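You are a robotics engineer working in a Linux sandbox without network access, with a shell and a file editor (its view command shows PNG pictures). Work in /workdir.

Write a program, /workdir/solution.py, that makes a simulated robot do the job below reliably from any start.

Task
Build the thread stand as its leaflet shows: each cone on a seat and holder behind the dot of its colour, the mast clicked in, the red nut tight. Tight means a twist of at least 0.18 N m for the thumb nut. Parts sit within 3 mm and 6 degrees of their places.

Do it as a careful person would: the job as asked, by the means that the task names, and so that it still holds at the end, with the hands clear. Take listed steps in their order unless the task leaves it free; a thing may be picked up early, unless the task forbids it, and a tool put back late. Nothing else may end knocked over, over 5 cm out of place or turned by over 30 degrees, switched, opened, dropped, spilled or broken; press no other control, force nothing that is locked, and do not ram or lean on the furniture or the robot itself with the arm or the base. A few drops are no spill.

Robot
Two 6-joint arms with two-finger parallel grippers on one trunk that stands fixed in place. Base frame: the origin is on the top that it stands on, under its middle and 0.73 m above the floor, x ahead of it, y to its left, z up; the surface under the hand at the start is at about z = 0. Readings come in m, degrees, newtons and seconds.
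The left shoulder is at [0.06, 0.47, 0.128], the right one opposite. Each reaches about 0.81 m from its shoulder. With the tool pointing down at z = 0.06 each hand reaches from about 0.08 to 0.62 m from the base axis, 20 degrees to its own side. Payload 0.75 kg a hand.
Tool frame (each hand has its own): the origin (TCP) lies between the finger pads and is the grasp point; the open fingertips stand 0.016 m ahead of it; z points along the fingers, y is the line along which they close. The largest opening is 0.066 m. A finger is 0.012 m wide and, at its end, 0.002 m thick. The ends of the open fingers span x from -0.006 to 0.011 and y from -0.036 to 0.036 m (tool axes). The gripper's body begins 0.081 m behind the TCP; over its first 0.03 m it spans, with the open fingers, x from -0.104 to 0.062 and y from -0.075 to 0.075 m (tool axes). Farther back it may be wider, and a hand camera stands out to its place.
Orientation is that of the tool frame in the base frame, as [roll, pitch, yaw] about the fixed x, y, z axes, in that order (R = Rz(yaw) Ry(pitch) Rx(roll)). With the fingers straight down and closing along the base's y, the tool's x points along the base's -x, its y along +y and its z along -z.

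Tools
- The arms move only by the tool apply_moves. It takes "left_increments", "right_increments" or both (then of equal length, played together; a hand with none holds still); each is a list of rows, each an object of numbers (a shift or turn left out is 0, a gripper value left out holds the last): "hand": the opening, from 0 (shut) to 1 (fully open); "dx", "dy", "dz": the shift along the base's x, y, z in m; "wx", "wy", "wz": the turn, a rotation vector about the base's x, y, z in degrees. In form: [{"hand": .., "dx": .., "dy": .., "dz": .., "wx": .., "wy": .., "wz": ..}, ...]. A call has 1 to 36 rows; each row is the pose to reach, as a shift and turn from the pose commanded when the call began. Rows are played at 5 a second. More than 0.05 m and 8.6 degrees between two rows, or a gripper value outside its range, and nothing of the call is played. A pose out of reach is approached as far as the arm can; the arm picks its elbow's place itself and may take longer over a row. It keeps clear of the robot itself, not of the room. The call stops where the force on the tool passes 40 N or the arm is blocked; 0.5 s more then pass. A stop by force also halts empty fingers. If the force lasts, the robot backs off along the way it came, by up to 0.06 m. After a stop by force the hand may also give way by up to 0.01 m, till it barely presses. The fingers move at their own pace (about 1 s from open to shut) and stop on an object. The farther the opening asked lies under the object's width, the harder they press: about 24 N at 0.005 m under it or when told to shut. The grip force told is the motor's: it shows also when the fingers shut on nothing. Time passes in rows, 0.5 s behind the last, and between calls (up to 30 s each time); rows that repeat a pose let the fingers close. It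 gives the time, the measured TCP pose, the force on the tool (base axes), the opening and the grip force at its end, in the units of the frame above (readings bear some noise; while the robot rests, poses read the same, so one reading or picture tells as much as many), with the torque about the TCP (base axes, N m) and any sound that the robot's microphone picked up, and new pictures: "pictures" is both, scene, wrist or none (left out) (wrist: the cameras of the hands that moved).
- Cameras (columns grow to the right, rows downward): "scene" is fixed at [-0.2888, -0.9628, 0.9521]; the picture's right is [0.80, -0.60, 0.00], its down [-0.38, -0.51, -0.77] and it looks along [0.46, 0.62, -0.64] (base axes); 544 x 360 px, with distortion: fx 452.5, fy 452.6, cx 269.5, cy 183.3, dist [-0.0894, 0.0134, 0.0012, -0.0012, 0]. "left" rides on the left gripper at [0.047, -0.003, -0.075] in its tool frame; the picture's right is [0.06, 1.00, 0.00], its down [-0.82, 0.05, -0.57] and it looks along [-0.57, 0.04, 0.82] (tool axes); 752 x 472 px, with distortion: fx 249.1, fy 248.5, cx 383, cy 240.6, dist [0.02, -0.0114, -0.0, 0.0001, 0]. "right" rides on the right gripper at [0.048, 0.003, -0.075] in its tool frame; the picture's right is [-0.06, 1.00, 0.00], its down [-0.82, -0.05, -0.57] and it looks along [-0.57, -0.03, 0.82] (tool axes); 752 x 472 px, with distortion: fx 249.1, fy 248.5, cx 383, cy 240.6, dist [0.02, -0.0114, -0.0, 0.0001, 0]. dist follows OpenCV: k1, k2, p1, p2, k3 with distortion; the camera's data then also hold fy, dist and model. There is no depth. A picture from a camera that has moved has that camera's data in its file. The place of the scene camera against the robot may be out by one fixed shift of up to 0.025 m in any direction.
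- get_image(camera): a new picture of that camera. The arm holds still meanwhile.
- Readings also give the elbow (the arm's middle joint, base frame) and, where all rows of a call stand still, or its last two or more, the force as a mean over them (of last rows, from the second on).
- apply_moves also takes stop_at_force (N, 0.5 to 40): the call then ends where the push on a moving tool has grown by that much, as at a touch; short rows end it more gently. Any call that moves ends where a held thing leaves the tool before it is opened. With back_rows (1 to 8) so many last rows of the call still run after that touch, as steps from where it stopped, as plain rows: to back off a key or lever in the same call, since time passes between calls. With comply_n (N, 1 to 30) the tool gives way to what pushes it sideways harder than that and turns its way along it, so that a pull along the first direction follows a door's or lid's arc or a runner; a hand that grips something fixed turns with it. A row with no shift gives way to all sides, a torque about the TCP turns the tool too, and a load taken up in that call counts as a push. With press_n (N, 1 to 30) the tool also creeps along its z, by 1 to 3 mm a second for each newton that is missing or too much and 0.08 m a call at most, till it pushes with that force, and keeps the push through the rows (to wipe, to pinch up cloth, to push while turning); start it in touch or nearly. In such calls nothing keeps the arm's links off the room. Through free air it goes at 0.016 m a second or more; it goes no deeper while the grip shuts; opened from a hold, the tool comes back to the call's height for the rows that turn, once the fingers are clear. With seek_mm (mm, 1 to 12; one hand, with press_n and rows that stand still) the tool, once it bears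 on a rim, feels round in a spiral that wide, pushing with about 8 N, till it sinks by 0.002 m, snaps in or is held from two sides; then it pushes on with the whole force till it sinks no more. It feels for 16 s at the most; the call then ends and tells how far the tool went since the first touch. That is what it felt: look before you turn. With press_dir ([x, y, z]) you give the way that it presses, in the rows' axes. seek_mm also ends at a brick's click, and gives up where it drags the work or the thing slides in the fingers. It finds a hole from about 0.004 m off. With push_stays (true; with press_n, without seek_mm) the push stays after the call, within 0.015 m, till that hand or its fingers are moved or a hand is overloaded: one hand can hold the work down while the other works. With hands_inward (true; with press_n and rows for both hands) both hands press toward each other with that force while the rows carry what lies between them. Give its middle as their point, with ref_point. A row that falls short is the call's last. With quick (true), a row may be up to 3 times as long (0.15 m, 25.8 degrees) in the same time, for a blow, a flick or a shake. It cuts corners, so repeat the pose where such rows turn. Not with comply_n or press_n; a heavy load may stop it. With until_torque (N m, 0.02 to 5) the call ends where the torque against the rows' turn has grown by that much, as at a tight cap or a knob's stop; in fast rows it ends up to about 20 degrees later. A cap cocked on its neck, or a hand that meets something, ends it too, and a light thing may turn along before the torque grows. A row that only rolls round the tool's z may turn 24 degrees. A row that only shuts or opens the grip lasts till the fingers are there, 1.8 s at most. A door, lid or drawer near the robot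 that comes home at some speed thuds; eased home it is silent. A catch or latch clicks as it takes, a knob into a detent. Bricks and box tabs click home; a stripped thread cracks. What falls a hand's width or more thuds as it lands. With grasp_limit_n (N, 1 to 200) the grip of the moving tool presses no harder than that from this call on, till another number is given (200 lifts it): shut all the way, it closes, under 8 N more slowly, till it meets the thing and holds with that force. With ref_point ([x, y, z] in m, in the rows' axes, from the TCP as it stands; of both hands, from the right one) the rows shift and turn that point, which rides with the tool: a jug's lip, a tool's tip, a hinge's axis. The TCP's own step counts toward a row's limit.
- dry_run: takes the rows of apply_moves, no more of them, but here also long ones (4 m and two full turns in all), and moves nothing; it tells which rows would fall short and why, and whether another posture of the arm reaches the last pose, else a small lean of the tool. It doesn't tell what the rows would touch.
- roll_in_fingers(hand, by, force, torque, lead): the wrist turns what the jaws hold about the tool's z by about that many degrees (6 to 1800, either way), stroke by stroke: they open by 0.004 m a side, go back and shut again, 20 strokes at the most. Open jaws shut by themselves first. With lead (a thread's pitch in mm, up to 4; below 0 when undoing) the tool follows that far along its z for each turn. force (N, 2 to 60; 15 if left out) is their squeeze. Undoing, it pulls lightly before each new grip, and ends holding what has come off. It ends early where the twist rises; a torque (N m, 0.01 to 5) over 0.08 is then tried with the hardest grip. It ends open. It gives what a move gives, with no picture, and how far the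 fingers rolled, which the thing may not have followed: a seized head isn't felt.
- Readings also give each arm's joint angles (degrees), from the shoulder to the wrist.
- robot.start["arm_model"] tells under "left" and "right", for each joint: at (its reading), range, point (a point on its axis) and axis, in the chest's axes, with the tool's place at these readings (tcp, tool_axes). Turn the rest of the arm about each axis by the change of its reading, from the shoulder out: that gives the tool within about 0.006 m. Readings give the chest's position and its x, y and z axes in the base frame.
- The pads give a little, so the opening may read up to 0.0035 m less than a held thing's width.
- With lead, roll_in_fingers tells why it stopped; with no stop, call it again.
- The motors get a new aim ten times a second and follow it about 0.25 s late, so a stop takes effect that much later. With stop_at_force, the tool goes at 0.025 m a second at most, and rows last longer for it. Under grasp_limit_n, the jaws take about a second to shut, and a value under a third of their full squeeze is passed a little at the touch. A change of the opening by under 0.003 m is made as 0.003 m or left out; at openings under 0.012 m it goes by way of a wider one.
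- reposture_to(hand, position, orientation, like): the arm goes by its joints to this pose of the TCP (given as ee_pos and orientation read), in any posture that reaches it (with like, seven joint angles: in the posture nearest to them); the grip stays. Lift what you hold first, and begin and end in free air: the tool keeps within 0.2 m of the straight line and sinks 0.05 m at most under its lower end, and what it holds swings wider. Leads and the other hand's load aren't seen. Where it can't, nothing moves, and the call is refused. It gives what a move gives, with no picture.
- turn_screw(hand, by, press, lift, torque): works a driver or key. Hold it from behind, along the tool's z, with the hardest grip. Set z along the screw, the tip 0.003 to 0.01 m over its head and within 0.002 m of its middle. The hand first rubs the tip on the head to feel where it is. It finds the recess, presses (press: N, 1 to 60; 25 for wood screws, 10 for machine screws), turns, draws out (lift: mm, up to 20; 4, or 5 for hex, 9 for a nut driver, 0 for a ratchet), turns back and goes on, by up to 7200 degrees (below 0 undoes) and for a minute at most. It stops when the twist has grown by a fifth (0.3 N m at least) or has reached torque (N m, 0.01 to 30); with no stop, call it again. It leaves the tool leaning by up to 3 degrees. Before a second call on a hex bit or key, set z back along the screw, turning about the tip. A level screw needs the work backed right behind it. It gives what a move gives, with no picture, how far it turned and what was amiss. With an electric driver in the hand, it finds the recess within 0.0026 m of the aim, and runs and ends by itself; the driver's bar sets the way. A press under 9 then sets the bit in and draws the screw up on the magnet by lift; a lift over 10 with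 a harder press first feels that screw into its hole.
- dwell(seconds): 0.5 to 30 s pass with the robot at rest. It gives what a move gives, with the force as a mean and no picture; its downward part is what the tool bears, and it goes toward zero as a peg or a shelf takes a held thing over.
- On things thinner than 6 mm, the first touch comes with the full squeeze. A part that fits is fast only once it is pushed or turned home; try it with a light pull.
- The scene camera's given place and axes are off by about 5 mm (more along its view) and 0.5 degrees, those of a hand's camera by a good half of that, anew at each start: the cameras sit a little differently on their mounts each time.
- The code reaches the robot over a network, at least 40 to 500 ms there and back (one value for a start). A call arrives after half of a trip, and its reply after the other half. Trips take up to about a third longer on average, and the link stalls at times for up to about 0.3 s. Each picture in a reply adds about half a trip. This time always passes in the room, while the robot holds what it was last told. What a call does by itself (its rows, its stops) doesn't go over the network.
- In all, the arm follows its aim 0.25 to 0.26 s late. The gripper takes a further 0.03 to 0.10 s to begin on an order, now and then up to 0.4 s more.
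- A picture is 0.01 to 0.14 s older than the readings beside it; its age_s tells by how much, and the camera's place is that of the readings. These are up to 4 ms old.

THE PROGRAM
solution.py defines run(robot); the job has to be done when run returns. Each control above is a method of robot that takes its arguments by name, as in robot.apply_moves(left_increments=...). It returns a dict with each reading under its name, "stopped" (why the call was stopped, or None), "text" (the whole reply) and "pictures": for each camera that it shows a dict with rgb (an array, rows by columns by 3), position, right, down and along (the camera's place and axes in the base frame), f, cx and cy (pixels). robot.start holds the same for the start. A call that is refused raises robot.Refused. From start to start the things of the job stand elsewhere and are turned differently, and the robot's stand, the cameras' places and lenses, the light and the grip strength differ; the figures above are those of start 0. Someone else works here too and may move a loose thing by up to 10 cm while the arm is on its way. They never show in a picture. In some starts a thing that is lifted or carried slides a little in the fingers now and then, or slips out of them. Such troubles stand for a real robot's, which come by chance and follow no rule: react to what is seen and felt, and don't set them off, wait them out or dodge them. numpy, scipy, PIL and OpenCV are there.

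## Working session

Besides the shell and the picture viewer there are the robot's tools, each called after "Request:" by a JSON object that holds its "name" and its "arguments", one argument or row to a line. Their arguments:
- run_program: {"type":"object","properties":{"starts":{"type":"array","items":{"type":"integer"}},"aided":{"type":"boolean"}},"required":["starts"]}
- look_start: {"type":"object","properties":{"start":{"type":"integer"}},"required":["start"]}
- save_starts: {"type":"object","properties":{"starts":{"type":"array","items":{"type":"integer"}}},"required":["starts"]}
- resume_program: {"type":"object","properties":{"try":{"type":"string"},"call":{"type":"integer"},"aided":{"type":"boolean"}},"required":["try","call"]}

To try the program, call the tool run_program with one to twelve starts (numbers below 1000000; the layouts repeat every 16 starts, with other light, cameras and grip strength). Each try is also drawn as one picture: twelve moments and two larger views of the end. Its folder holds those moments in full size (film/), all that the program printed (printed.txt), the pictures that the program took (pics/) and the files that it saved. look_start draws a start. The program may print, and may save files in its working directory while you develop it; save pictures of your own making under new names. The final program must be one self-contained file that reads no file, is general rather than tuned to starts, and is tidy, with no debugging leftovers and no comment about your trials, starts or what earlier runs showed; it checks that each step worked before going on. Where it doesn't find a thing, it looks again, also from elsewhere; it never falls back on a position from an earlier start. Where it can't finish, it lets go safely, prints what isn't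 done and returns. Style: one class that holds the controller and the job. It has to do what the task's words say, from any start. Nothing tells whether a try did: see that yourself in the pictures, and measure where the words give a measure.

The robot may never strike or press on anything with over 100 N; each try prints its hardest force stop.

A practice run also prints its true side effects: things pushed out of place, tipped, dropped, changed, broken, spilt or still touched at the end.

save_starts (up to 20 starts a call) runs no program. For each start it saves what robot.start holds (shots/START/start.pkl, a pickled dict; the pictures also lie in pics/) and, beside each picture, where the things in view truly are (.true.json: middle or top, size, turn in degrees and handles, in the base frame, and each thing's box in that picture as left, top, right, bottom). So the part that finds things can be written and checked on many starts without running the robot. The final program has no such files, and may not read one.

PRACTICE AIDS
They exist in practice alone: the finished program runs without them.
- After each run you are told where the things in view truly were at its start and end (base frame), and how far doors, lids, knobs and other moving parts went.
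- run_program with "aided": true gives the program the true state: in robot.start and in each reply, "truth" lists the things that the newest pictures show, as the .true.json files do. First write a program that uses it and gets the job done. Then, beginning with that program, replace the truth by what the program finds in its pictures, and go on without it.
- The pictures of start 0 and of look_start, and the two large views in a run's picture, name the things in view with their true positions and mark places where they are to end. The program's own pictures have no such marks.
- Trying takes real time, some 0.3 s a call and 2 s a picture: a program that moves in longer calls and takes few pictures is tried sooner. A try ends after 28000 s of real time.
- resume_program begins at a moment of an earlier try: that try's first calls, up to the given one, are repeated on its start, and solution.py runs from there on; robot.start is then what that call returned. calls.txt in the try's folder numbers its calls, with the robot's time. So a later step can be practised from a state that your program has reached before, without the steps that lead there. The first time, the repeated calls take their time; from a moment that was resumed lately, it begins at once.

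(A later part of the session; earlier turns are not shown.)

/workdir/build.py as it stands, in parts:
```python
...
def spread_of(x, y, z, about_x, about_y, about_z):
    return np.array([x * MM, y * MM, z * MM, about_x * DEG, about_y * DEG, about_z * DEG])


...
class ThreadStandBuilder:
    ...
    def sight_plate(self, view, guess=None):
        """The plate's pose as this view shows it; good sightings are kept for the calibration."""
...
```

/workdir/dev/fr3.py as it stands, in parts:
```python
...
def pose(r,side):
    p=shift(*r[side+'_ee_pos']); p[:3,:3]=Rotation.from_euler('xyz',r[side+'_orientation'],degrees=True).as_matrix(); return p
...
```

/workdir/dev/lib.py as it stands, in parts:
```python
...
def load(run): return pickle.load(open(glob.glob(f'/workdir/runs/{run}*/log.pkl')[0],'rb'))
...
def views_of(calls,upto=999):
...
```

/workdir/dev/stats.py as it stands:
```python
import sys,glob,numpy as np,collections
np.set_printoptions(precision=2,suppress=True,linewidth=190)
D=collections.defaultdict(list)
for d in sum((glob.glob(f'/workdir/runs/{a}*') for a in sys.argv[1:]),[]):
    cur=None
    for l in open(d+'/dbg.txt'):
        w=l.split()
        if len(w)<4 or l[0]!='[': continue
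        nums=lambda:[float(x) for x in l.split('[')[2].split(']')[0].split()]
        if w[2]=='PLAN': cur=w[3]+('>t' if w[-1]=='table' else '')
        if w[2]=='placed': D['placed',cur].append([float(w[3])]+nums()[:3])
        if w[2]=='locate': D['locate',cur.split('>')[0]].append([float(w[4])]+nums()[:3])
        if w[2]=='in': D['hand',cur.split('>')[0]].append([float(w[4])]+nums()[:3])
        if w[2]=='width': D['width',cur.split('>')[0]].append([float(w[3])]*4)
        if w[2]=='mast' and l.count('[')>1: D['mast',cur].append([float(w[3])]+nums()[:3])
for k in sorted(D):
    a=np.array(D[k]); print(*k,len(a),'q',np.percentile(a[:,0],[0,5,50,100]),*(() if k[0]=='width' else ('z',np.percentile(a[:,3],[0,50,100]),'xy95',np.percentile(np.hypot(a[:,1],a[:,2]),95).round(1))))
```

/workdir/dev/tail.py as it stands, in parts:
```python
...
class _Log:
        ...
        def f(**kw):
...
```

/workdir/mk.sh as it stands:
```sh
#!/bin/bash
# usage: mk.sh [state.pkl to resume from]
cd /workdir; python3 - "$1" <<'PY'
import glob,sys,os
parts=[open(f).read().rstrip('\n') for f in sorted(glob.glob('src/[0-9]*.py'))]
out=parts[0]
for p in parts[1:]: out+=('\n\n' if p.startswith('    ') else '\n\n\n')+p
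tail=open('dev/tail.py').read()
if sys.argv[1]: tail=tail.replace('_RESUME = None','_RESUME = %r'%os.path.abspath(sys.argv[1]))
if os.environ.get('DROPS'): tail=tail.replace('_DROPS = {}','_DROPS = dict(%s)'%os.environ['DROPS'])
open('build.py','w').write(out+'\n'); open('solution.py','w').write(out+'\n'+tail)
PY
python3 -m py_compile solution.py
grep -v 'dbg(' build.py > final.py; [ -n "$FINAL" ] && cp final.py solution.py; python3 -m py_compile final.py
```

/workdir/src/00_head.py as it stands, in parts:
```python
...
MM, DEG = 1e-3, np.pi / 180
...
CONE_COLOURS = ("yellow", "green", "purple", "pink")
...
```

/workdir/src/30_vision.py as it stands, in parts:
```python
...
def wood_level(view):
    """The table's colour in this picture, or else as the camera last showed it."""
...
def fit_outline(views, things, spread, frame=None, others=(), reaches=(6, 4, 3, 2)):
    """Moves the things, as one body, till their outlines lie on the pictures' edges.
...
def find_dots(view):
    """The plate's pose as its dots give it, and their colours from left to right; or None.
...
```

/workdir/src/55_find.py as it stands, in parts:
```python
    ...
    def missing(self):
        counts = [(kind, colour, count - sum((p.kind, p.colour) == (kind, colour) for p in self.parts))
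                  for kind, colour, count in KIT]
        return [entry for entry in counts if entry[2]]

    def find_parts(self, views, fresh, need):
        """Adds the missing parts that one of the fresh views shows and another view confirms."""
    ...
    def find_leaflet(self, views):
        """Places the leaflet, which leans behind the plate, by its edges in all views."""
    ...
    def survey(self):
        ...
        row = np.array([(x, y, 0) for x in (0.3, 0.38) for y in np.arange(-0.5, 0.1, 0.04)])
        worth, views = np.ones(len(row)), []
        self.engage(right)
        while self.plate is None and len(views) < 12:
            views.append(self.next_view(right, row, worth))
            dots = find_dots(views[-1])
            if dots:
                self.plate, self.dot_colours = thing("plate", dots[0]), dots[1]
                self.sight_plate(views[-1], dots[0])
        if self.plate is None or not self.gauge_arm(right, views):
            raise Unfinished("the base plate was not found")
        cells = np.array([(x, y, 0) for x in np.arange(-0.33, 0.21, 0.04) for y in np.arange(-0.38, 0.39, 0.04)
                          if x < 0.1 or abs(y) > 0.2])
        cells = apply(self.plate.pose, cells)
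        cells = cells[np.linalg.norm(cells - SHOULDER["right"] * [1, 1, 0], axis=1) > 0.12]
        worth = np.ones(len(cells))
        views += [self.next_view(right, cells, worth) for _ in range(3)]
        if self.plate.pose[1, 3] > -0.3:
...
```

```bash
cd /workdir && cat > /tmp/e.py <<'EOF'
def sub(path, old, new):
    s = open(path).read()
    assert s.count(old) == 1, (path, old, s.count(old))
    open(path, 'w').write(s.replace(old, new))
sub('src/55_find.py','''                self.sight_plate(views[-1], dots[0])
''','''                if self.sight_plate(views[-1], dots[0]) is None:
                    self.plate = None
''')
EOF
python3 /tmp/e.py && ./mk.sh && dev/x <<'EOF'
calls=load('025_start99')
b,V=views_of(calls)
print(len(b.sightings),len(V),b.plate.pose[:2,3],b.arms['right'].errors[:9]/DEG, len(b.arms['right'].finger_views))
for v in V:
    d=find_dots(v); f=fit_outline([v],[b.plate],spread_of(2,2,2,.4,.4,.4),v.tool,(),(5,3,2))
    print(v.i, d and (d[0][:2,3]*1000,d[1]==CONE_COLOURS), round(f.support,2),f.count, wood_level(v))
b.find_leaflet(V)
for need in (.75,.55):
    b.find_parts(V,V[::-1],need); print(b.missing())
for p in b.parts: print(p.kind,p.colour,p.pose[:2,3]*1000,round(p.quality,2))
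EOF
```

```text
9 12 [ 0.41 -0.39] [-0.    0.41 -1.43 -1.92  2.8   2.42 -0.01 -0.03  0.87] 5
3 (array([ 405.76, -385.24]), True) 0.83 420 [226.84 157.36  95.33]
5 (array([ 406.83, -386.64]), True) 0.8 356 [221.7  153.59  91.39]
7 (array([ 406.59, -385.55]), True) 0.7 444 [217.05 152.7   94.19]
9 (array([ 406.82, -386.81]), True) 0.87 296 [226.49 155.69  91.73]
11 (array([ 405.51, -386.44]), True) 0.79 448 [211.04 149.01  91.48]
13 (array([ 406.45, -385.53]), True) 0.83 462 [223.48 156.61  95.97]
15 None 0.8 429 [222.62 157.91  97.57]
17 (array([ 406.05, -385.96]), True) 0.78 528 [216.2  148.99  89.39]
19 (array([ 406.7 , -386.02]), True) 0.72 503 [218.25 151.4   91.33]
21 (array([ 406.13, -386.34]), True) 0.77 538 [221.47 154.41  93.89]
23 None 0.71 554 [217.71 151.9   92.25]
25 None 0.7 483 [208.98 147.02  91.64]
[('cone', 'green', 1), ('mast in block', 'wood', 1)]
[]
cone yellow [ 269.63 -723.09] 0.84
cone purple [ 276.02 -584.62] 0.87
cone pink [ 408.05 -672.18] 0.78
seat black [ 326.88 -148.74] 1.0
seat black [ 422.55 -153.46] 1.0
seat black [440.14 -66.05] 1.0
seat black [343.96 -33.39] 1.0
holder white [263.89 -71.84] 0.8
holder white [ 200.66 -183.13] 0.76
holder white [ 288.6  -362.87] 0.85
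holder white [ 229.35 -251.62] 0.78
nut red [ 232.22 -413.4 ] 0.88
collar brass [ 281.   -466.48] 0.81
bar grey [ 102.44 -220.48] 0.93
cone green [ 540.98 -618.79] 0.73
mast in block wood [ 180.52 -597.37] 0.71
```

```bash
cd /workdir && python3 dev/summ.py 025 2>&1 | cut -c1-220 | head -60; python3 dev/stats.py 025 | cut -c1-200; grep -n -B14 -A12 SETBACK runs/025_start96/dbg.txt | cut -c1-170; grep -n -B8 -A12 SETBACK runs/025_start101/dbg.txt | cut -c1-170
```

```text
025_start96 seL10 seL20 se30 se10 hoL10 ho-12 ho ho ba>t nr co10 co <224 the held thing left the tool; the commande> <224 SB the cone slipped out of the fingers> <226 again 0.98 [ -0.11 -7.36 -113.84]> co10 <235 the held

025_start97 seL10 seL20 seL10>t se seL10>t se hoL10 ho10 ho10 <190 placed 0.8 [ 0 -1  3  0  0  0]> ho ba-12>t co30 np np co10 co co ma10 <press 22> ba20 co20 nu20 <433 the torque grew by the amount asked; the c> TIGHT Tr

025_start98 seL10 seL30 se20 nr nr nr se30 <97 hand 0.91 [ 0 -3  0  0  0  0]> nr nr hoL10 ho ho ho co-12>t <185 again 0.8 [ 9.49 -99.34 0.73]> <185 SB the collar is not where it was> co>t <203 placed 0.77 [ 1  2 -3  0  0

025_start99 UNFINISHED the base plate was not found 

025_start100 seL seL20 seL>t se10 se40 hoL10 hoL20 ho ho co30 np np co10 co co ma10 <press 22> ba10 co10 nu10 <420 the torque grew by the amount asked; the c> TIGHT True 

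025_start101 seL20 seL40 <65 blocked 49> <68 hand 0.65 [ 2  1  3  0 27  0]> <79 blocked 78> <80 SB the way to the seat's place is barred> <87 placed 0.75 [-11  -1   0   0   0   0]> seL40 <89 again 0.82 [-11.09 -0.56 0.09

hand bar 14 q [0.81 0.83 0.9  0.94] z [-0.1   0.01  0.19] xy95 1.1
hand collar 12 q [0.5  0.5  0.93 1.  ] z [-0.19  0.12  0.37] xy95 1.4
hand cone 45 q [0.72 0.79 0.87 0.91] z [-0.45 -0.01 17.34] xy95 1.1
hand holder 44 q [0.61 0.74 0.86 0.98] z [-1.19  0.06  1.43] xy95 1.7
hand mast 10 q [0.64 0.64 0.78 0.89] z [-0.08  0.4   1.14] xy95 1.1
hand nut 11 q [0.67 0.69 0.88 0.97] z [0.08 0.43 1.02] xy95 0.8
hand seat 55 q [0.65 0.74 0.88 0.98] z [-0.65  0.05  2.76] xy95 1.8
locate bar 14 q [0.84 0.87 0.96 1.  ] z [-0.75 -0.05  0.81] xy95 1.3
locate collar 13 q [0.   0.49 0.9  0.97] z [-0.54  0.08  3.  ] xy95 2.8
locate cone 44 q [0.75 0.8  0.91 0.97] z [-0.92  0.27  2.46] xy95 4.5
locate holder 40 q [0.73 0.74 0.8  0.98] z [-1.52  0.1   4.57] xy95 3.4
locate mast 10 q [0.44 0.51 0.7  0.79] z [-0.09 -0.04  0.03] xy95 3.5
locate nut 10 q [0.84 0.85 0.93 0.98] z [-0.87 -0.12  0.85] xy95 1.8
locate seat 48 q [0.32 0.81 0.91 1.  ] z [-6.98 -0.11  2.75] xy95 3.5
mast bar 5 q [0.68 0.69 0.73 0.77] z [-0.39 -0.05  0.41] xy95 0.6
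mast collar 5 q [0.86 0.86 0.88 0.94] z [-0.07  0.61  1.08] xy95 0.7
mast nut 4 q [0.77 0.78 0.85 0.89] z [-0.08  0.12  0.33] xy95 0.3
placed bar 5 q [0.85 0.85 0.91 0.97] z [0.47 0.71 1.28] xy95 0.7
placed bar>t 2 q [0.97 0.97 0.98 1.  ] z [-0.02  0.17  0.36] xy95 0.6
placed collar 5 q [0.48 0.51 0.76 0.89] z [-1.5  -0.85  0.42] xy95 0.4
placed collar>t 1 q [0.77 0.77 0.77 0.77] z [-3.32 -3.32 -3.32] xy95 2.2
placed cone 20 q [0.63 0.71 0.86 0.94] z [-0.4   0.3   1.72] xy95 1.5
placed holder 20 q [0.63 0.71 0.84 0.94] z [-0.96  0.75  3.42] xy95 0.8
placed mast 5 q [0.72 0.72 0.73 0.8 ] z [-2.18 -0.76  2.27] xy95 0.7
placed nut 5 q [0.68 0.71 0.86 0.88] z [-0.51 -0.17  0.66] xy95 0.6
placed seat 21 q [0.75 0.83 0.88 0.98] z [-0.55 -0.06  0.72] xy95 1.1
placed seat>t 3 q [0.86 0.86 0.86 0.95] z [-0.99 -0.77  0.16] xy95 1.2
width bar 7 q [21.4 21.4 21.4 21.6]
width collar 6 q [20.   20.12 20.65 20.8 ]
width cone 22 q [44.3  44.42 45.5  46.6 ]
width holder 20 q [28.9 29.  29.8 30.3]
width mast 5 q [15.3 15.3 15.4 15.4]
width nut 5 q [30.   30.04 30.6  30.9 ]
width seat 24 q [52.1  52.22 54.   54.8 ]
136-[206 409s] plate [-0.15 -1.06  0.03]
137-[206 409s] align [-0.35 -0.82  1.47  0.2   0.08  0.03]
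138-[209 412s] mouth [ 0.39 -0.52  1.29 -0.13  0.1   0.01]
139-[210 414s] lowered [ 0.19  0.41  2.63  0.23 -0.1  -0.01] 46
140-[211 417s] lowered [ 0.2   0.6   1.45  0.03 -0.11  0.21] 0
141-[214 421s] plate [-0.27 -0.63 -0.55]
142-[214 421s] placed 0.92 [ 0.31 -0.1   0.52  0.11  0.12  0.01]
143-[214 421s] PLAN cone [ 447.28 -493.17] right 0 0.01 cone
144-[216 427s] locate cone 0.9 [ 0.94 -0.06 -0.53 -0.14  0.07  0.1 ]
145-[218 430s] locate cone 0.93 [-0.   -0.12  0.24 -0.02 -0.04 -0.02]
146-[220 433s] at grasp [-0.03 -0.09 -0.35  0.04  0.35 -0.15]
147-[221 435s] width 45.1
148-[223 437s] in hand 0.9 109 [ 0.2  -0.66  0.16 -0.01 -0.16  0.  ]
149-[224 441s] STOP apply_moves stopped in row 6 (right hand): the held thing left the tool; the commanded pose is now the measured one
150:[224 441s] SETBACK the cone slipped out of the fingers
151-[226 444s] again 0.98 [  -0.11   -7.36 -113.84]
152-[226 444s] PLAN cone [ 451.6  -483.93] right 10 0.08 cone
153-[228 447s] locate cone 0.91 [-0.17  0.01  0.09 -0.13  0.14  0.14]
154-[230 450s] locate cone 0.84 [-0.23  0.03 -0.32 -0.04  0.1   0.07]
155-[231 452s] at grasp [ 0.62 -0.01  1.33  0.13 -0.17  0.03]
156-[232 454s] width 44.4
157-[234 456s] in hand 0.82 112 [ 0.01 -0.04 -0.45 -0.05 -0.33  0.02]
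158-[235 460s] STOP apply_moves stopped in row 9 (right hand): the held thing left the tool; the commanded pose is now the measured one
159:[235 460s] SETBACK the cone slipped out of the fingers
160-[237 463s] again 0.88 [ -15.18  -11.04 -156.09]
161-[237 463s] PLAN cone [ 468.97 -437.71] right -12 0.2 cone
162-[239 466s] locate cone 0.82 [-0.59  0.15 -0.37  0.08  0.44  0.36]
163-[241 469s] locate cone 0.81 [-0.27 -0.04 -0.11  0.07  0.   -0.02]
164-[243 473s] at grasp [ 0.01 -0.4  -0.57 -0.05 -0.05  0.14]
165-[244 475s] width 46.1
166-[246 477s] in hand 0.83 121 [ 0.18 -0.17  0.12  0.05 -0.12  0.02]
167-[248 485s] in hand 0.83 120 [-0.22 -0.02  0.17 -0.03  0.11 -0.01]
168-[248 485s] plate [-0.09  0.18 -0.03]
169-[248 485s] align [-0.35  0.39  1.66  0.3  -0.36 -0.03]
170-[251 489s] mouth [-0.96 -0.08 -0.84 -0.27  0.26  0.19]
171-[252 491s] lowered [ 0.13  0.6   2.01  0.6  -0.22  0.1 ] 46
38-[72 146s] plate [ 0.42 -0.31 -0.28]
39-[72 146s] align [ 2.79 -5.55  3.21 -9.27 -5.96 -0.05]
40-[74 148s] in hand 0.72 54 [-0.07  0.06  0.14 -0.    0.01  0.02]
41-[74 148s] plate [ 0.56 -0.44 -0.25]
42-[74 148s] align [ 3.   -5.69  2.86 -9.27 -5.98 -0.07]
43-[78 152s] mouth [-0.49  1.16  6.13  9.18  5.93 -0.02]
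44-[79 153s] lowered [-0.29  1.47 20.63  9.09  5.89 -0.02] 57
45-[79 153s] BLOCKED 78
46:[80 154s] SETBACK the way to the seat's place is barred
47-[82 161s] in hand 0.69 55 [ 0.1   0.03  0.    0.02  0.03 -0.08]
48-[82 161s] align [-0.33 -2.15  2.98 -0.09 -0.4   0.02]
49-[83 163s] mouth [-0.13 -0.37 -0.46  0.21 -0.17  0.05]
50-[84 164s] lowered [-0.32 -0.12 -0.44 -0.05 -0.06  0.13] 0
51-[87 168s] placed 0.75 [-10.77  -0.62   0.3   -0.05  -0.12   0.01]
52-[87 168s] PLAN seat [453.92 101.7 ] left 40 7.28 seat
53-[89 173s] locate seat 0.32 [ 0.8   2.6  -6.98 -0.03  0.59 -0.05]
54-[89 173s] again 0.82 [-11.09  -0.56   0.09]
55-[91 176s] locate seat 0.87 [ 0.13 -0.2  -0.15  0.11 -0.26  0.01]
56-[92 178s] at grasp [-0.28 -0.26  1.62 -0.15  0.1   0.07]
57-[93 179s] width 54.199999999999996
58-[95 182s] in hand 0.84 44 [-0.07 -0.33 -0.08 -0.01  0.17  0.02]
```

```bash
cd /workdir && sed -n 12,46p runs/025_start101/dbg.txt | cut -c1-170; sed -n 58,72p runs/025_start101/dbg.txt | cut -c1-170; python3 dev/summ.py 025 2>&1 | grep -E "start(96|98|101)" | cut -c1-900
```

```text
[45 96s] lowered [-0.46  0.01  1.44 -0.4  -0.2  -0.38] 57
[46 99s] lowered [-0.87  0.63 -0.03  0.2  -0.04 -0.21] 0
[49 103s] plate [-0.97  0.15  0.63]
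[49 103s] placed 0.86 [-0.19  0.33 -0.11 -0.    0.01  0.  ]
[49 103s] PLAN seat [493.96 123.08] left 40 6.46 seat
[51 111s] locate seat 0.84 [-1.3  -0.07  1.44 -0.07 -0.14  0.02]
[53 114s] locate seat 0.86 [-0.05  0.12  0.1   0.09 -0.1   0.03]
[54 115s] at grasp [-1.12  0.7   0.09  0.49  0.41 -0.07]
[55 117s] width 54.199999999999996
[57 119s] in hand 0.82 44 [-0.33 -0.37  0.26  0.12 -0.03 -0.19]
[59 126s] in hand 0.75 44 [ 0.05 -0.05  0.13 -0.03 -0.08  0.05]
[59 126s] plate [ 0.34 -0.3  -0.18]
[59 126s] align [ 0.89  1.02  1.16  0.4   0.24 -0.02]
[62 129s] mouth [ 0.72  0.83 -0.1   0.09  0.11  0.05]
[63 131s] lowered [ 0.74 -0.95  5.82 -0.44 -0.17  0.11] 57
[64 133s] lowered [ 1.1  -1.38  6.44 -0.7  -0.32  0.15] 52
[65 136s] lowered [ 5.1  -7.89 49.04 -4.3  -2.51 -0.12] 0
[65 136s] BLOCKED 49
[68 140s] wide 0.14 0.65
[68 140s] in hand 0.65 55 [ 2.11  0.96  2.76  0.01 26.55 -0.01]
[68 140s] plate [ 0.39 -0.18 -0.46]
[68 140s] align [  5.23  -8.43  -0.26 -21.92 -14.32  -0.36]
[70 144s] in hand 0.75 55 [ 0.1   0.61 -0.24 -0.05  0.05  0.22]
[70 144s] plate [ 0.49 -0.5  -0.05]
[70 144s] align [ 2.68 -5.42  3.53 -9.31 -6.   -0.08]
[72 146s] in hand 0.76 54 [-0.02  0.12  0.05  0.   -0.01 -0.02]
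[72 146s] plate [ 0.42 -0.31 -0.28]
[72 146s] align [ 2.79 -5.55  3.21 -9.27 -5.96 -0.05]
[74 148s] in hand 0.72 54 [-0.07  0.06  0.14 -0.    0.01  0.02]
[74 148s] plate [ 0.56 -0.44 -0.25]
[74 148s] align [ 3.   -5.69  2.86 -9.27 -5.98 -0.07]
[78 152s] mouth [-0.49  1.16  6.13  9.18  5.93 -0.02]
[79 153s] lowered [-0.29  1.47 20.63  9.09  5.89 -0.02] 57
[79 153s] BLOCKED 78
[80 154s] SETBACK the way to the seat's place is barred
[95 182s] in hand 0.84 44 [-0.07 -0.33 -0.08 -0.01  0.17  0.02]
[97 188s] in hand 0.8 45 [ 0.08 -0.06  0.11  0.    0.02 -0.  ]
[97 188s] plate [ 0.1  -0.18  0.03]
[97 188s] align [0.15 0.96 2.02 0.15 0.23 0.04]
[100 192s] mouth [ 0.91  0.74 -2.03  0.06  0.03  0.06]
[101 194s] lowered [ 0.09 -0.12  0.46  0.25  0.12  0.1 ] 57
[102 196s] lowered [-0.71  0.16  0.05  0.11  0.17 -0.05] 0
[105 200s] plate [ 0.14 -0.56 -0.13]
[105 200s] placed 0.9 [-0.54  0.49  0.12 -0.03  0.03  0.01]
[105 200s] PLAN seat [391.05  63.7 ] right 30 7.44 seat
[108 215s] locate seat 0.96 [ 4.88 -1.94 -0.31 -0.24 -0.17 -0.01]
[110 218s] locate seat 0.93 [-0.05  0.13 -0.22 -0.13 -0.03 -0.02]
[112 220s] at grasp [-0.04  0.1   0.5   0.01  0.24 -0.21]
[113 222s] width 52.2
[115 224s] in hand 0.86 44 [-2.26  0.03  0.72  0.02  0.34 -0.02]
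025_start96 seL10 seL20 se30 se10 hoL10 ho-12 ho ho ba>t nr co10 co <224 the held thing left the tool; the commande> <224 SB the cone slipped out of the fingers> <226 again 0.98 [ -0.11 -7.36 -113.84]> co10 <235 the held thing left the tool; the commande> <235 SB the cone slipped out of the fingers> <237 again 0.88 [ -15.18 -11.04 -156.09]> co-12 co <265 hand 0.86 [ 1  0 17  1  0  0]> co ma <294 again 0.55 [ -1.94 -3.76 -11.36]> <press 22> ba co10 nu <415 the torque grew by the amount asked; the c> TIGHT True 
025_start98 seL10 seL30 se20 nr nr nr se30 <97 hand 0.91 [ 0 -3  0  0  0  0]> nr nr hoL10 ho ho ho co-12>t <185 again 0.8 [ 9.49 -99.34 0.73]> <185 SB the collar is not where it was> co>t <203 placed 0.77 [ 1  2 -3  0  0  0]> co20 co10 co co ma <283 again 0.52 [ 0.52 -1.82 -10.85]> <press 22> ba10 co10 <339 placed 0.48 [ 0  0 -2  0  0  0]> nu <401 the torque grew by the amount asked; the c> TIGHT True 
025_start101 seL20 seL40 <65 blocked 49> <68 hand 0.65 [ 2  1  3  0 27  0]> <79 blocked 78> <80 SB the way to the seat's place is barred> <87 placed 0.75 [-11  -1   0   0   0   0]> seL40 <89 again 0.82 [-11.09 -0.56 0.09]> se30 se20 ho10 <163 placed 0.71 [0 0 3 0 0 0]> ho ho ho co10 co co co ma <288 again 0.51 [ -0.32 -6.52 -10.61]> ba20 co10 nu <413 the torque grew by the amount asked; the c> TIGHT True 
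```

Request:
{"name": "run_program", "arguments": {
  "starts": [99,2047,2096,2065,2051,2035,2061,2030]
}}

```text
start 99: the program ran to its end; ended at 852 s after 428 calls; force stops 6, the hardest at 47 N; side effects: none; picture: runs/031_start99/film.png
truly, at the start (base frame, m): cone seat middle [0.329, -0.142, 0.006], turned -97.0 degrees; cone holder middle [0.265, -0.068, 0.021], turned -107.0 degrees; overlock thread cone middle [0.276, -0.716, 0.054], turned -92.0 degrees; cone seat middle [0.345, -0.026, 0.006], turned -80.0 degrees; cone holder middle [0.202, -0.179, 0.021], turned -84.0 degrees; overlock thread cone middle [0.546, -0.609, 0.054], turned -123.0 degrees; cone seat middle [0.425, -0.146, 0.006], turned -117.0 degrees; cone holder middle [0.292, -0.359, 0.021], turned -92.0 degrees; overlock thread cone middle [0.282, -0.576, 0.054], turned -88.0 degrees; cone seat middle [0.442, -0.058, 0.006], turned -92.0 degrees; cone holder middle [0.232, -0.25, 0.021], turned -179.0 degrees; overlock thread cone middle [0.416, -0.666, 0.054], turned -119.0 degrees; thread guide bar middle [0.104, -0.218, 0.006], turned -72.0 degrees; brass collar middle [0.287, -0.46, 0.005], turned -136.0 degrees; square mast middle [0.188, -0.591, 0.111], turned -69.0 degrees; thumb nut middle [0.238, -0.409, 0.008], turned -87.0 degrees
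truly, at the end (base frame, m): cone seat middle [0.41, -0.432, 0.018], turned -67.0 degrees; cone holder middle [0.411, -0.245, 0.044], turned -137.0 degrees; overlock thread cone middle [0.41, -0.246, 0.077], turned -17.0 degrees; cone seat middle [0.41, -0.246, 0.018], turned -68.0 degrees; overlock thread cone middle [0.41, -0.328, 0.077], turned -79.0 degrees; cone seat middle [0.41, -0.514, 0.018], turned 152.0 degrees; overlock thread cone middle [0.411, -0.432, 0.077], turned -59.0 degrees; cone seat middle [0.41, -0.328, 0.018], turned -63.0 degrees; overlock thread cone middle [0.41, -0.515, 0.077], turned -75.0 degrees; thread guide bar middle [0.41, -0.38, 0.183], turned -90.0 degrees; brass collar middle [0.41, -0.38, 0.194], turned -67.0 degrees; square mast middle [0.41, -0.38, 0.113], turned 0.0 degrees; thumb nut middle [0.41, -0.38, 0.207], turned -53.0 degrees; return spring middle [0.26, 0.275, 0.013], turned -90.0 degrees; palm knob middle [0.26, 0.205, 0.013], turned -90.0 degrees; mast block middle [0.187, -0.592, 0.02], turned -70.0 degrees
Starting the step anew: the nut slipped out of the fingers.
Starting the step anew: the fingers missed the nut.
The thread stand is built.
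real 529 cpu 32

start 2047: the program ran to its end; ended at 900 s after 455 calls; force stops 0; side effects: none; picture: runs/031_start2047/film.png
truly, at the start (base frame, m): cone seat middle [0.328, 0.052, 0.006], turned -95.0 degrees; cone holder middle [0.172, 0.09, 0.021], turned -59.0 degrees; overlock thread cone middle [0.351, -0.541, 0.054], turned -105.0 degrees; cone seat middle [0.34, 0.135, 0.006], turned -87.0 degrees; cone holder middle [0.312, -0.108, 0.021], turned -104.0 degrees; overlock thread cone middle [0.582, -0.504, 0.054], turned -80.0 degrees; cone seat middle [0.497, 0.052, 0.006], turned -73.0 degrees; cone holder middle [0.22, -0.02, 0.021], turned -87.0 degrees; overlock thread cone middle [0.329, -0.429, 0.054], turned -100.0 degrees; cone seat middle [0.472, 0.132, 0.006], turned -89.0 degrees; cone holder middle [0.214, -0.106, 0.021], turned -89.0 degrees; overlock thread cone middle [0.436, -0.448, 0.054], turned -73.0 degrees; thread guide bar middle [0.125, -0.131, 0.006], turned 100.0 degrees; brass collar middle [0.209, -0.439, 0.005], turned -26.0 degrees; square mast middle [0.237, -0.34, 0.111], turned -112.0 degrees; thumb nut middle [0.295, -0.212, 0.008], turned -95.0 degrees
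truly, at the end (base frame, m): cone seat middle [0.41, -0.232, 0.018], turned -96.0 degrees; overlock thread cone middle [0.409, -0.045, 0.077], turned -44.0 degrees; cone seat middle [0.41, -0.046, 0.018], turned -60.0 degrees; overlock thread cone middle [0.41, -0.128, 0.077], turned 128.0 degrees; cone seat middle [0.41, -0.314, 0.018], turned 33.0 degrees; overlock thread cone middle [0.409, -0.233, 0.077], turned -69.0 degrees; cone seat middle [0.41, -0.128, 0.018], turned 176.0 degrees; overlock thread cone middle [0.409, -0.315, 0.077], turned -42.0 degrees; thread guide bar middle [0.41, -0.18, 0.183], turned 90.0 degrees; brass collar middle [0.41, -0.18, 0.194], turned 49.0 degrees; square mast middle [0.41, -0.18, 0.113], turned 180.0 degrees; thumb nut middle [0.41, -0.18, 0.207], turned -158.0 degrees; press ram middle [0.405, 0.349, 0.054], turned -90.0 degrees; mast block middle [0.237, -0.34, 0.02], turned -112.0 degrees; press lever middle [0.325, 0.36, 0.015], turned -90.0 degrees; pivot pin middle [0.405, 0.299, 0.03], turned -90.0 degrees
Starting the step anew: the way to the seat's place is barred.
Starting the step anew: the seat is not where it was.
Starting the step anew: the bar slipped out of the fingers.
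The thread stand is built.
real 584 cpu 45

start 2096: the program ran to its end; ended at 826 s after 402 calls; force stops 0; side effects: none; picture: runs/031_start2096/film.png
truly, at the start (base frame, m): cone seat middle [0.259, 0.037, 0.006], turned -109.0 degrees; cone holder middle [0.243, 0.148, 0.021], turned -91.0 degrees; overlock thread cone middle [0.319, -0.448, 0.054], turned -89.0 degrees; cone seat middle [0.32, 0.205, 0.006], turned -65.0 degrees; cone holder middle [0.091, 0.028, 0.021], turned -121.0 degrees; overlock thread cone middle [0.446, -0.495, 0.054], turned 131.0 degrees; cone seat middle [0.321, 0.12, 0.006], turned -88.0 degrees; cone holder middle [0.234, -0.127, 0.021], turned -77.0 degrees; overlock thread cone middle [0.298, -0.365, 0.054], turned -76.0 degrees; cone seat middle [0.451, 0.229, 0.006], turned -130.0 degrees; cone holder middle [0.166, -0.04, 0.021], turned -100.0 degrees; overlock thread cone middle [0.414, -0.407, 0.054], turned -101.0 degrees; thread guide bar middle [0.428, -0.148, 0.006], turned 84.0 degrees; brass collar middle [0.151, -0.152, 0.005], turned 99.0 degrees; square mast middle [0.113, -0.301, 0.111], turned -122.0 degrees; thumb nut middle [0.255, -0.219, 0.008], turned -46.0 degrees
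truly, at the end (base frame, m): cone seat middle [0.36, -0.264, 0.018], turned -108.0 degrees; cone holder middle [0.36, 0.004, 0.044], turned -91.0 degrees; overlock thread cone middle [0.36, 0.005, 0.077], turned -59.0 degrees; cone seat middle [0.36, -0.078, 0.018], turned -34.0 degrees; overlock thread cone middle [0.36, -0.077, 0.077], turned -153.0 degrees; cone seat middle [0.361, -0.182, 0.018], turned -103.0 degrees; cone holder middle [0.36, -0.264, 0.044], turned -106.0 degrees; overlock thread cone middle [0.361, -0.181, 0.077], turned -47.0 degrees; cone seat middle [0.361, 0.004, 0.018], turned -129.0 degrees; cone holder middle [0.36, -0.181, 0.044], turned -114.0 degrees; overlock thread cone middle [0.36, -0.265, 0.077], turned -85.0 degrees; thread guide bar middle [0.36, -0.13, 0.183], turned -90.0 degrees; brass collar middle [0.36, -0.13, 0.194], turned 130.0 degrees; square mast middle [0.36, -0.13, 0.113], turned -90.0 degrees; thumb nut middle [0.36, -0.13, 0.207], turned -81.0 degrees; press ram middle [0.355, 0.399, 0.054], turned -90.0 degrees
Starting the step anew: the cone slipped out of the fingers.
The thread stand is built.
real 530 cpu 38

start 2065: the program ran to its end; ended at 894 s after 450 calls; force stops 0; side effects: none; picture: runs/031_start2065/film.png
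truly, at the start (base frame, m): cone seat middle [0.295, 0.189, 0.006], turned -89.0 degrees; cone holder middle [0.144, 0.136, 0.021], turned -91.0 degrees; overlock thread cone middle [0.27, -0.42, 0.054], turned -107.0 degrees; cone seat middle [0.346, 0.277, 0.006], turned -93.0 degrees; cone holder middle [0.145, 0.071, 0.021], turned -91.0 degrees; overlock thread cone middle [0.399, -0.398, 0.054], turned -89.0 degrees; cone seat middle [0.426, 0.155, 0.006], turned -90.0 degrees; cone holder middle [0.254, 0.064, 0.021], turned -87.0 degrees; overlock thread cone middle [0.262, -0.284, 0.054], turned -76.0 degrees; cone seat middle [0.563, 0.199, 0.006], turned -127.0 degrees; cone holder middle [0.226, -0.052, 0.021], turned -102.0 degrees; overlock thread cone middle [0.344, -0.311, 0.054], turned -100.0 degrees; thread guide bar middle [0.322, -0.06, 0.006], turned -90.0 degrees; brass collar middle [0.116, -0.019, 0.005], turned -26.0 degrees; square mast middle [0.135, -0.192, 0.111], turned -109.0 degrees; thumb nut middle [0.258, -0.208, 0.008], turned -50.0 degrees
truly, at the end (base frame, m): cone seat middle [0.409, -0.132, 0.018], turned -133.0 degrees; cone holder middle [0.41, 0.054, 0.044], turned -60.0 degrees; overlock thread cone middle [0.41, 0.054, 0.077], turned -106.0 degrees; cone seat middle [0.41, 0.054, 0.018], turned -123.0 degrees; overlock thread cone middle [0.41, -0.029, 0.077], turned -58.0 degrees; cone seat middle [0.411, -0.214, 0.018], turned 165.0 degrees; overlock thread cone middle [0.409, -0.132, 0.077], turned -76.0 degrees; cone seat middle [0.41, -0.028, 0.018], turned -173.0 degrees; cone holder middle [0.41, -0.214, 0.044], turned -131.0 degrees; overlock thread cone middle [0.41, -0.215, 0.077], turned -100.0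 degrees; thread guide bar middle [0.41, -0.08, 0.183], turned -90.0 degrees; square mast middle [0.41, -0.08, 0.113], turned -90.0 degrees; thumb nut middle [0.41, -0.08, 0.207], turned -90.0 degrees; press ram middle [0.405, 0.449, 0.054], turned -90.0 degrees; pivot pin middle [0.405, 0.399, 0.03], turned -90.0 degrees; palm knob middle [0.26, 0.505, 0.013], turned -90.0 degrees
Starting the step anew: the seat is not where it was.
The thread stand is built.
real 560 cpu 43

start 2051: the program ran to its end; ended at 689 s after 359 calls; force stops 0; side effects: none; picture: runs/031_start2051/film.png
truly, at the start (base frame, m): cone seat middle [0.329, -0.142, 0.006], turned -97.0 degrees; cone holder middle [0.265, -0.068, 0.021], turned -107.0 degrees; overlock thread cone middle [0.276, -0.716, 0.054], turned -92.0 degrees; cone seat middle [0.345, -0.026, 0.006], turned -80.0 degrees; cone holder middle [0.202, -0.179, 0.021], turned -84.0 degrees; overlock thread cone middle [0.546, -0.609, 0.054], turned -123.0 degrees; cone seat middle [0.425, -0.146, 0.006], turned -117.0 degrees; cone holder middle [0.292, -0.359, 0.021], turned -92.0 degrees; overlock thread cone middle [0.282, -0.576, 0.054], turned -88.0 degrees; cone seat middle [0.442, -0.058, 0.006], turned -92.0 degrees; cone holder middle [0.232, -0.25, 0.021], turned -179.0 degrees; overlock thread cone middle [0.416, -0.666, 0.054], turned -119.0 degrees; thread guide bar middle [0.104, -0.218, 0.006], turned -72.0 degrees; brass collar middle [0.286, -0.46, 0.005], turned -136.0 degrees; square mast middle [0.188, -0.591, 0.111], turned -69.0 degrees; thumb nut middle [0.237, -0.409, 0.008], turned -87.0 degrees
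truly, at the end (base frame, m): cone seat middle [0.41, -0.431, 0.018], turned -67.0 degrees; overlock thread cone middle [0.409, -0.247, 0.077], turned -17.0 degrees; cone seat middle [0.41, -0.245, 0.018], turned -65.0 degrees; overlock thread cone middle [0.409, -0.328, 0.077], turned -79.0 degrees; cone seat middle [0.41, -0.514, 0.018], turned -129.0 degrees; overlock thread cone middle [0.41, -0.432, 0.077], turned -59.0 degrees; cone seat middle [0.41, -0.327, 0.018], turned -49.0 degrees; overlock thread cone middle [0.41, -0.514, 0.077], turned -75.0 degrees; thread guide bar middle [0.41, -0.38, 0.183], turned -90.0 degrees; brass collar middle [0.41, -0.38, 0.194], turned -31.0 degrees; square mast middle [0.41, -0.38, 0.113], turned 0.0 degrees; thumb nut middle [0.41, -0.38, 0.207], turned -108.0 degrees; return spring middle [0.26, 0.275, 0.013], turned -90.0 degrees; palm knob middle [0.26, 0.205, 0.013], turned -90.0 degrees; mast block middle [0.188, -0.591, 0.02], turned -69.0 degrees; press lever middle [0.325, 0.16, 0.015], turned -90.0 degrees
Starting the step anew: the seat is not where it was.
The thread stand is built.
real 449 cpu 28

start 2035: the program ran to its end; ended at 759 s after 372 calls; force stops 0; side effects: none; picture: runs/031_start2035/film.png
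truly, at the start (base frame, m): cone seat middle [0.329, -0.142, 0.006], turned -97.0 degrees; cone holder middle [0.265, -0.068, 0.021], turned -107.0 degrees; overlock thread cone middle [0.276, -0.716, 0.054], turned -92.0 degrees; cone seat middle [0.345, -0.026, 0.006], turned -80.0 degrees; cone holder middle [0.202, -0.179, 0.021], turned -84.0 degrees; overlock thread cone middle [0.546, -0.609, 0.054], turned -123.0 degrees; cone seat middle [0.425, -0.146, 0.006], turned -117.0 degrees; cone holder middle [0.292, -0.359, 0.021], turned -92.0 degrees; overlock thread cone middle [0.282, -0.576, 0.054], turned -88.0 degrees; cone seat middle [0.442, -0.058, 0.006], turned -92.0 degrees; cone holder middle [0.232, -0.25, 0.021], turned -179.0 degrees; overlock thread cone middle [0.416, -0.666, 0.054], turned -119.0 degrees; thread guide bar middle [0.104, -0.218, 0.006], turned -72.0 degrees; brass collar middle [0.286, -0.46, 0.005], turned -136.0 degrees; square mast middle [0.188, -0.591, 0.111], turned -69.0 degrees; thumb nut middle [0.237, -0.409, 0.008], turned -87.0 degrees
truly, at the end (base frame, m): cone seat middle [0.41, -0.432, 0.018], turned -67.0 degrees; cone holder middle [0.41, -0.246, 0.044], turned -136.0 degrees; overlock thread cone middle [0.409, -0.246, 0.077], turned -3.0 degrees; cone seat middle [0.41, -0.245, 0.018], turned -65.0 degrees; overlock thread cone middle [0.411, -0.328, 0.077], turned -80.0 degrees; cone seat middle [0.41, -0.514, 0.018], turned 137.0 degrees; overlock thread cone middle [0.409, -0.433, 0.077], turned -44.0 degrees; cone seat middle [0.409, -0.328, 0.018], turned -48.0 degrees; overlock thread cone middle [0.41, -0.514, 0.077], turned -75.0 degrees; thread guide bar middle [0.41, -0.38, 0.183],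 turned -90.0 degrees; brass collar middle [0.41, -0.38, 0.194], turned -62.0 degrees; square mast middle [0.41, -0.38, 0.113], turned 0.0 degrees; thumb nut middle [0.41, -0.38, 0.207], turned -110.0 degrees; return spring middle [0.26, 0.275, 0.013], turned -90.0 degrees; palm knob middle [0.26, 0.205, 0.013], turned -90.0 degrees; mast block middle [0.187, -0.591, 0.02], turned -69.0 degrees
The thread stand is built.
real 480 cpu 30

start 2061: the program ran to its end; ended at 800 s after 394 calls; force stops 0; side effects: none; picture: runs/031_start2061/film.png
truly, at the start (base frame, m): cone seat middle [0.268, 0.106, 0.006], turned -72.0 degrees; cone holder middle [0.108, 0.095, 0.021], turned -75.0 degrees; overlock thread cone middle [0.201, -0.329, 0.054], turned -77.0 degrees; cone seat middle [0.245, 0.221, 0.006], turned -76.0 degrees; cone holder middle [0.114, 0.027, 0.021], turned -127.0 degrees; overlock thread cone middle [0.428, -0.5, 0.054], turned 149.0 degrees; cone seat middle [0.389, 0.105, 0.006], turned -72.0 degrees; cone holder middle [0.186, 0.022, 0.021], turned -87.0 degrees; overlock thread cone middle [0.292, -0.354, 0.054], turned -125.0 degrees; cone seat middle [0.377, 0.21, 0.006], turned -162.0 degrees; cone holder middle [0.186, -0.056, 0.021], turned -87.0 degrees; overlock thread cone middle [0.394, -0.348, 0.054], turned -69.0 degrees; thread guide bar middle [0.254, -0.123, 0.006], turned -98.0 degrees; brass collar middle [0.443, 0.026, 0.005], turned 138.0 degrees; square mast middle [0.079, -0.248, 0.111], turned -66.0 degrees; thumb nut middle [0.179, -0.13, 0.008], turned -73.0 degrees
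truly, at the end (base frame, m): cone seat middle [0.36, -0.263, 0.018], turned 169.0 degrees; cone holder middle [0.36, 0.004, 0.044], turned -44.0 degrees; overlock thread cone middle [0.361, 0.004, 0.077], turned -61.0 degrees; cone seat middle [0.36, 0.004, 0.018], turned -75.0 degrees; overlock thread cone middle [0.361, -0.078, 0.077], turned -151.0 degrees; cone seat middle [0.359, -0.182, 0.018], turned 13.0 degrees; overlock thread cone middle [0.36, -0.183, 0.077], turned -109.0 degrees; cone seat middle [0.36, -0.078, 0.018], turned 125.0 degrees; cone holder middle [0.36, -0.265, 0.044], turned -146.0 degrees; overlock thread cone middle [0.36, -0.265, 0.077], turned -55.0 degrees; thread guide bar middle [0.36, -0.13, 0.183], turned -90.0 degrees; brass collar middle [0.36, -0.13, 0.194], turned 109.0 degrees; square mast middle [0.36, -0.13, 0.113], turned -180.0 degrees; thumb nut middle [0.36, -0.13, 0.207], turned -122.0 degrees; press ram middle [0.355, 0.399, 0.054], turned -90.0 degrees; pivot pin middle [0.355, 0.349, 0.03], turned -90.0 degrees
The thread stand is built.
real 517 cpu 37

start 2030: the program ran to its end; ended at 894 s after 427 calls; force stops 0; side effects: none; picture: runs/031_start2030/film.png
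truly, at the start (base frame, m): cone seat middle [0.254, 0.147, 0.006], turned -88.0 degrees; cone holder middle [0.161, 0.175, 0.021], turned -115.0 degrees; overlock thread cone middle [0.294, -0.485, 0.054], turned -70.0 degrees; cone seat middle [0.306, 0.231, 0.006], turned -94.0 degrees; cone holder middle [0.085, 0.013, 0.021], turned -116.0 degrees; overlock thread cone middle [0.424, -0.493, 0.054], turned -86.0 degrees; cone seat middle [0.332, 0.114, 0.006], turned -74.0 degrees; cone holder middle [0.201, 0.05, 0.021], turned -80.0 degrees; overlock thread cone middle [0.307, -0.394, 0.054], turned -89.0 degrees; cone seat middle [0.505, 0.147, 0.006], turned -73.0 degrees; cone holder middle [0.208, -0.089, 0.021], turned -87.0 degrees; overlock thread cone middle [0.385, -0.403, 0.054], turned -85.0 degrees; thread guide bar middle [0.267, -0.144, 0.006], turned -90.0 degrees; brass collar middle [0.417, -0.103, 0.005], turned -19.0 degrees; square mast middle [0.175, -0.352, 0.111], turned -62.0 degrees; thumb nut middle [0.118, -0.145, 0.008], turned -118.0 degrees
truly, at the end (base frame, m): cone seat middle [0.36, -0.078, 0.018], turned -119.0 degrees; cone holder middle [0.36, 0.004, 0.044], turned -116.0 degrees; overlock thread cone middle [0.361, 0.005, 0.077], turned -10.0 degrees; cone seat middle [0.361, 0.004, 0.018], turned -94.0 degrees; overlock thread cone middle [0.36, -0.078, 0.077], turned -26.0 degrees; cone seat middle [0.36, -0.264, 0.018], turned 1.0 degrees; overlock thread cone middle [0.361, -0.181, 0.077], turned -59.0 degrees; cone seat middle [0.36, -0.182, 0.018], turned -114.0 degrees; cone holder middle [0.36, -0.264, 0.044], turned -117.0 degrees; overlock thread cone middle [0.359, -0.265, 0.077], turned -56.0 degrees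; thread guide bar middle [0.36, -0.13, 0.183], turned 90.0 degrees; brass collar middle [0.36, -0.13, 0.194], turned -117.0 degrees; square mast middle [0.36, -0.13, 0.113], turned 0.0 degrees; thumb nut middle [0.36, -0.13, 0.207], turned -158.0 degrees; press ram middle [0.355, 0.399, 0.054], turned -90.0 degrees; pivot pin middle [0.355, 0.349, 0.03], turned -90.0 degrees
The thread stand is built.
real 576 cpu 47
```

```bash
cd /workdir; grep -n -A75 "PLAN nut" runs/031_start99/dbg.txt | cut -c1-190 | head -120
```

```text
228:[308 527s] PLAN nut [ 232.87 -412.06] right 0 2.78 nut
229-[310 531s] locate nut 0.92 [ 0.83  0.09  1.01 -0.14 -0.11 -0.03]
230-[312 534s] locate nut 0.88 [ 0.33  0.03 -0.92  0.02  0.02  0.  ]
231-[314 536s] at grasp [-0.26 -0.02  1.77  0.08 -0.01 -0.02]
232-[315 537s] STOP apply_moves stopped in row 1 (right hand): the force on the tool passed its limit at 40 N (the readings are from after the stop); the commanded pose is now the measured o
233-[315 537s] width 32.7
234-[317 539s] wide 0.17 0.34
235-[317 539s] in hand 0.34 48 [ 2.29  0.19 13.07 -0.15  5.59  0.04]
236-[319 546s] mast 0.77 259 [ 0.32  0.14 -0.2   0.18  0.53  0.01]
237-[321 549s] wide 0.26 0.47
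238-[321 549s] in hand 0.47 44 [ 0.88 -0.32  7.41 -0.09  1.5   0.02]
239-[321 549s] align [ 1.65  0.27  8.44  0.12 -1.82 -0.01]
240-[323 551s] wide 0.25 0.39
241-[323 551s] in hand 0.39 48 [-1.47  0.34  8.27 -0.38 19.88  0.25]
242-[323 551s] align [-0.15 -0.73 -0.39 -0.17  0.16 -0.02]
243-[325 553s] mouth [ 0.11  0.37  0.12 -0.   -0.31  0.06]
244-[326 555s] lowered [-0.29 -0.19  0.34 -0.08 -0.02  0.02] 0
245-[327 560s] turn 21 [ 406.12 -385.19  206.8 ] 147 [-12.2, -2.1, -4.7] 0.02 0.0333
246-[331 573s] SETBACK the nut slipped out of the fingers
247-[335 585s] again 0.0 [  -3.14 -197.85 -206.96]
248-[335 585s] fallen 0 False
249-[337 589s] again 0.0 [  47.62 -167.39 -206.96]
250-[337 589s] fallen 0 False
251-[339 592s] fallen 0 False
252-[341 597s] again 0.0 [ -26.03 -288.18 -206.96]
253-[341 597s] fallen 0 False
254-[343 600s] again 0.0 [  37.59 -186.97 -206.96]
255-[343 600s] fallen 0 False
256-[345 606s] fallen 0 False
257-[347 610s] again 0.82 [-172.98  -26.58 -207.07]
258:[347 610s] PLAN nut [ 233.82 -411.95] right -12 2.92 nut
259-[349 616s] locate nut 0.9 [ 0.01  0.6   0.58 -0.08 -0.04 -0.01]
260-[351 618s] locate nut 0.94 [ 0.02 -0.2  -0.03 -0.11 -0.02 -0.01]
261-[354 622s] at grasp [-0.28  0.44  1.82  0.31 -0.09  0.  ]
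262-[355 623s] STOP apply_moves stopped in row 1 (right hand): the force on the tool passed its limit at 40 N (the readings are from after the stop); the commanded pose is now the measured o
263-[355 623s] width 47.6
264-[357 625s] SETBACK the fingers missed the nut
265:[357 625s] PLAN nut [ 233.85 -411.55] right 10 3.38 nut
266-[359 629s] locate nut 0.84 [ 0.41  2.44  0.06  0.21  0.   -0.03]
267-[361 632s] locate nut 0.94 [ 0.12 -0.24 -0.55  0.17 -0.    0.01]
268-[367 637s] at grasp [-1.09 -0.68  4.26 -0.06 -0.02 -0.13]
269-[368 639s] width 30.3
270-[370 641s] in hand 1.0 33 [-0.24 -1.26  0.25  0.03 -0.03  0.03]
271-[372 648s] mast 0.88 229 [ 0.05 -0.02  0.73  0.02 -0.06 -0.04]
272-[374 651s] in hand 0.91 33 [ 0.02 -0.03  0.08  0.01  0.12 -0.  ]
273-[374 651s] align [-0.44  1.18  1.31  0.06 -0.44  0.04]
274-[375 652s] mouth [-0.24  0.39 -0.12 -0.1  -0.24 -0.05]
275-[376 654s] lowered [-0.06 -0.24  0.2  -0.13  0.08 -0.07] 0
276-[377 659s] turn 22 [ 406.75 -385.63  206.21] 147 [-11.6, -3.3, -6.6] 0.09 0.0302
277-[384 686s] turn 43 [ 406.58 -386.21  205.  ] 146 [-16.1, -4.4, -1.0] -0.0 0.0301
278-[390 710s] turn 43 [ 406.85 -385.43  205.22] 146 [-11.6, -3.1, 0.2] 0.06 0.0301
279-[396 737s] turn 43 [ 406.7  -386.15  203.3 ] 145 [-12.6, -2.9, -0.7] 0.01 0.0301
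280-[402 764s] turn 43 [ 407.17 -385.96  201.89] 145 [-7.8, -1.7, -0.3] 0.03 0.0299
281-[408 791s] turn 43 [ 406.93 -385.49  201.12] 145 [-10.6, -2.9, 1.0] 0.04 0.0299
282-[414 817s] turn 43 [ 406.67 -385.88  200.01] 144 [-12.6, -4.0, -0.2] 0.04 0.03
283-[419 840s] STOP apply_moves stopped in row 34 (right hand): the torque grew by the amount asked; the commanded pose is now the measured one
284-[419 840s] turn 43 [ 407.72 -385.74  198.74] 76 [8.7, 3.2, 10.0] -0.32 0.0299
285-[420 841s] tight 0.26 76
286-[421 842s] tight 0.31 80
287-[422 843s] tight 0.29 82
288-[423 844s] tight 0.35 85
289-[424 845s] tight 0.43 88
290-[424 845s] TIGHT True
291-[427 849s] placed 0.78 [ 0.4  -0.01 -0.39  0.01 -0.01 -0.01]
```

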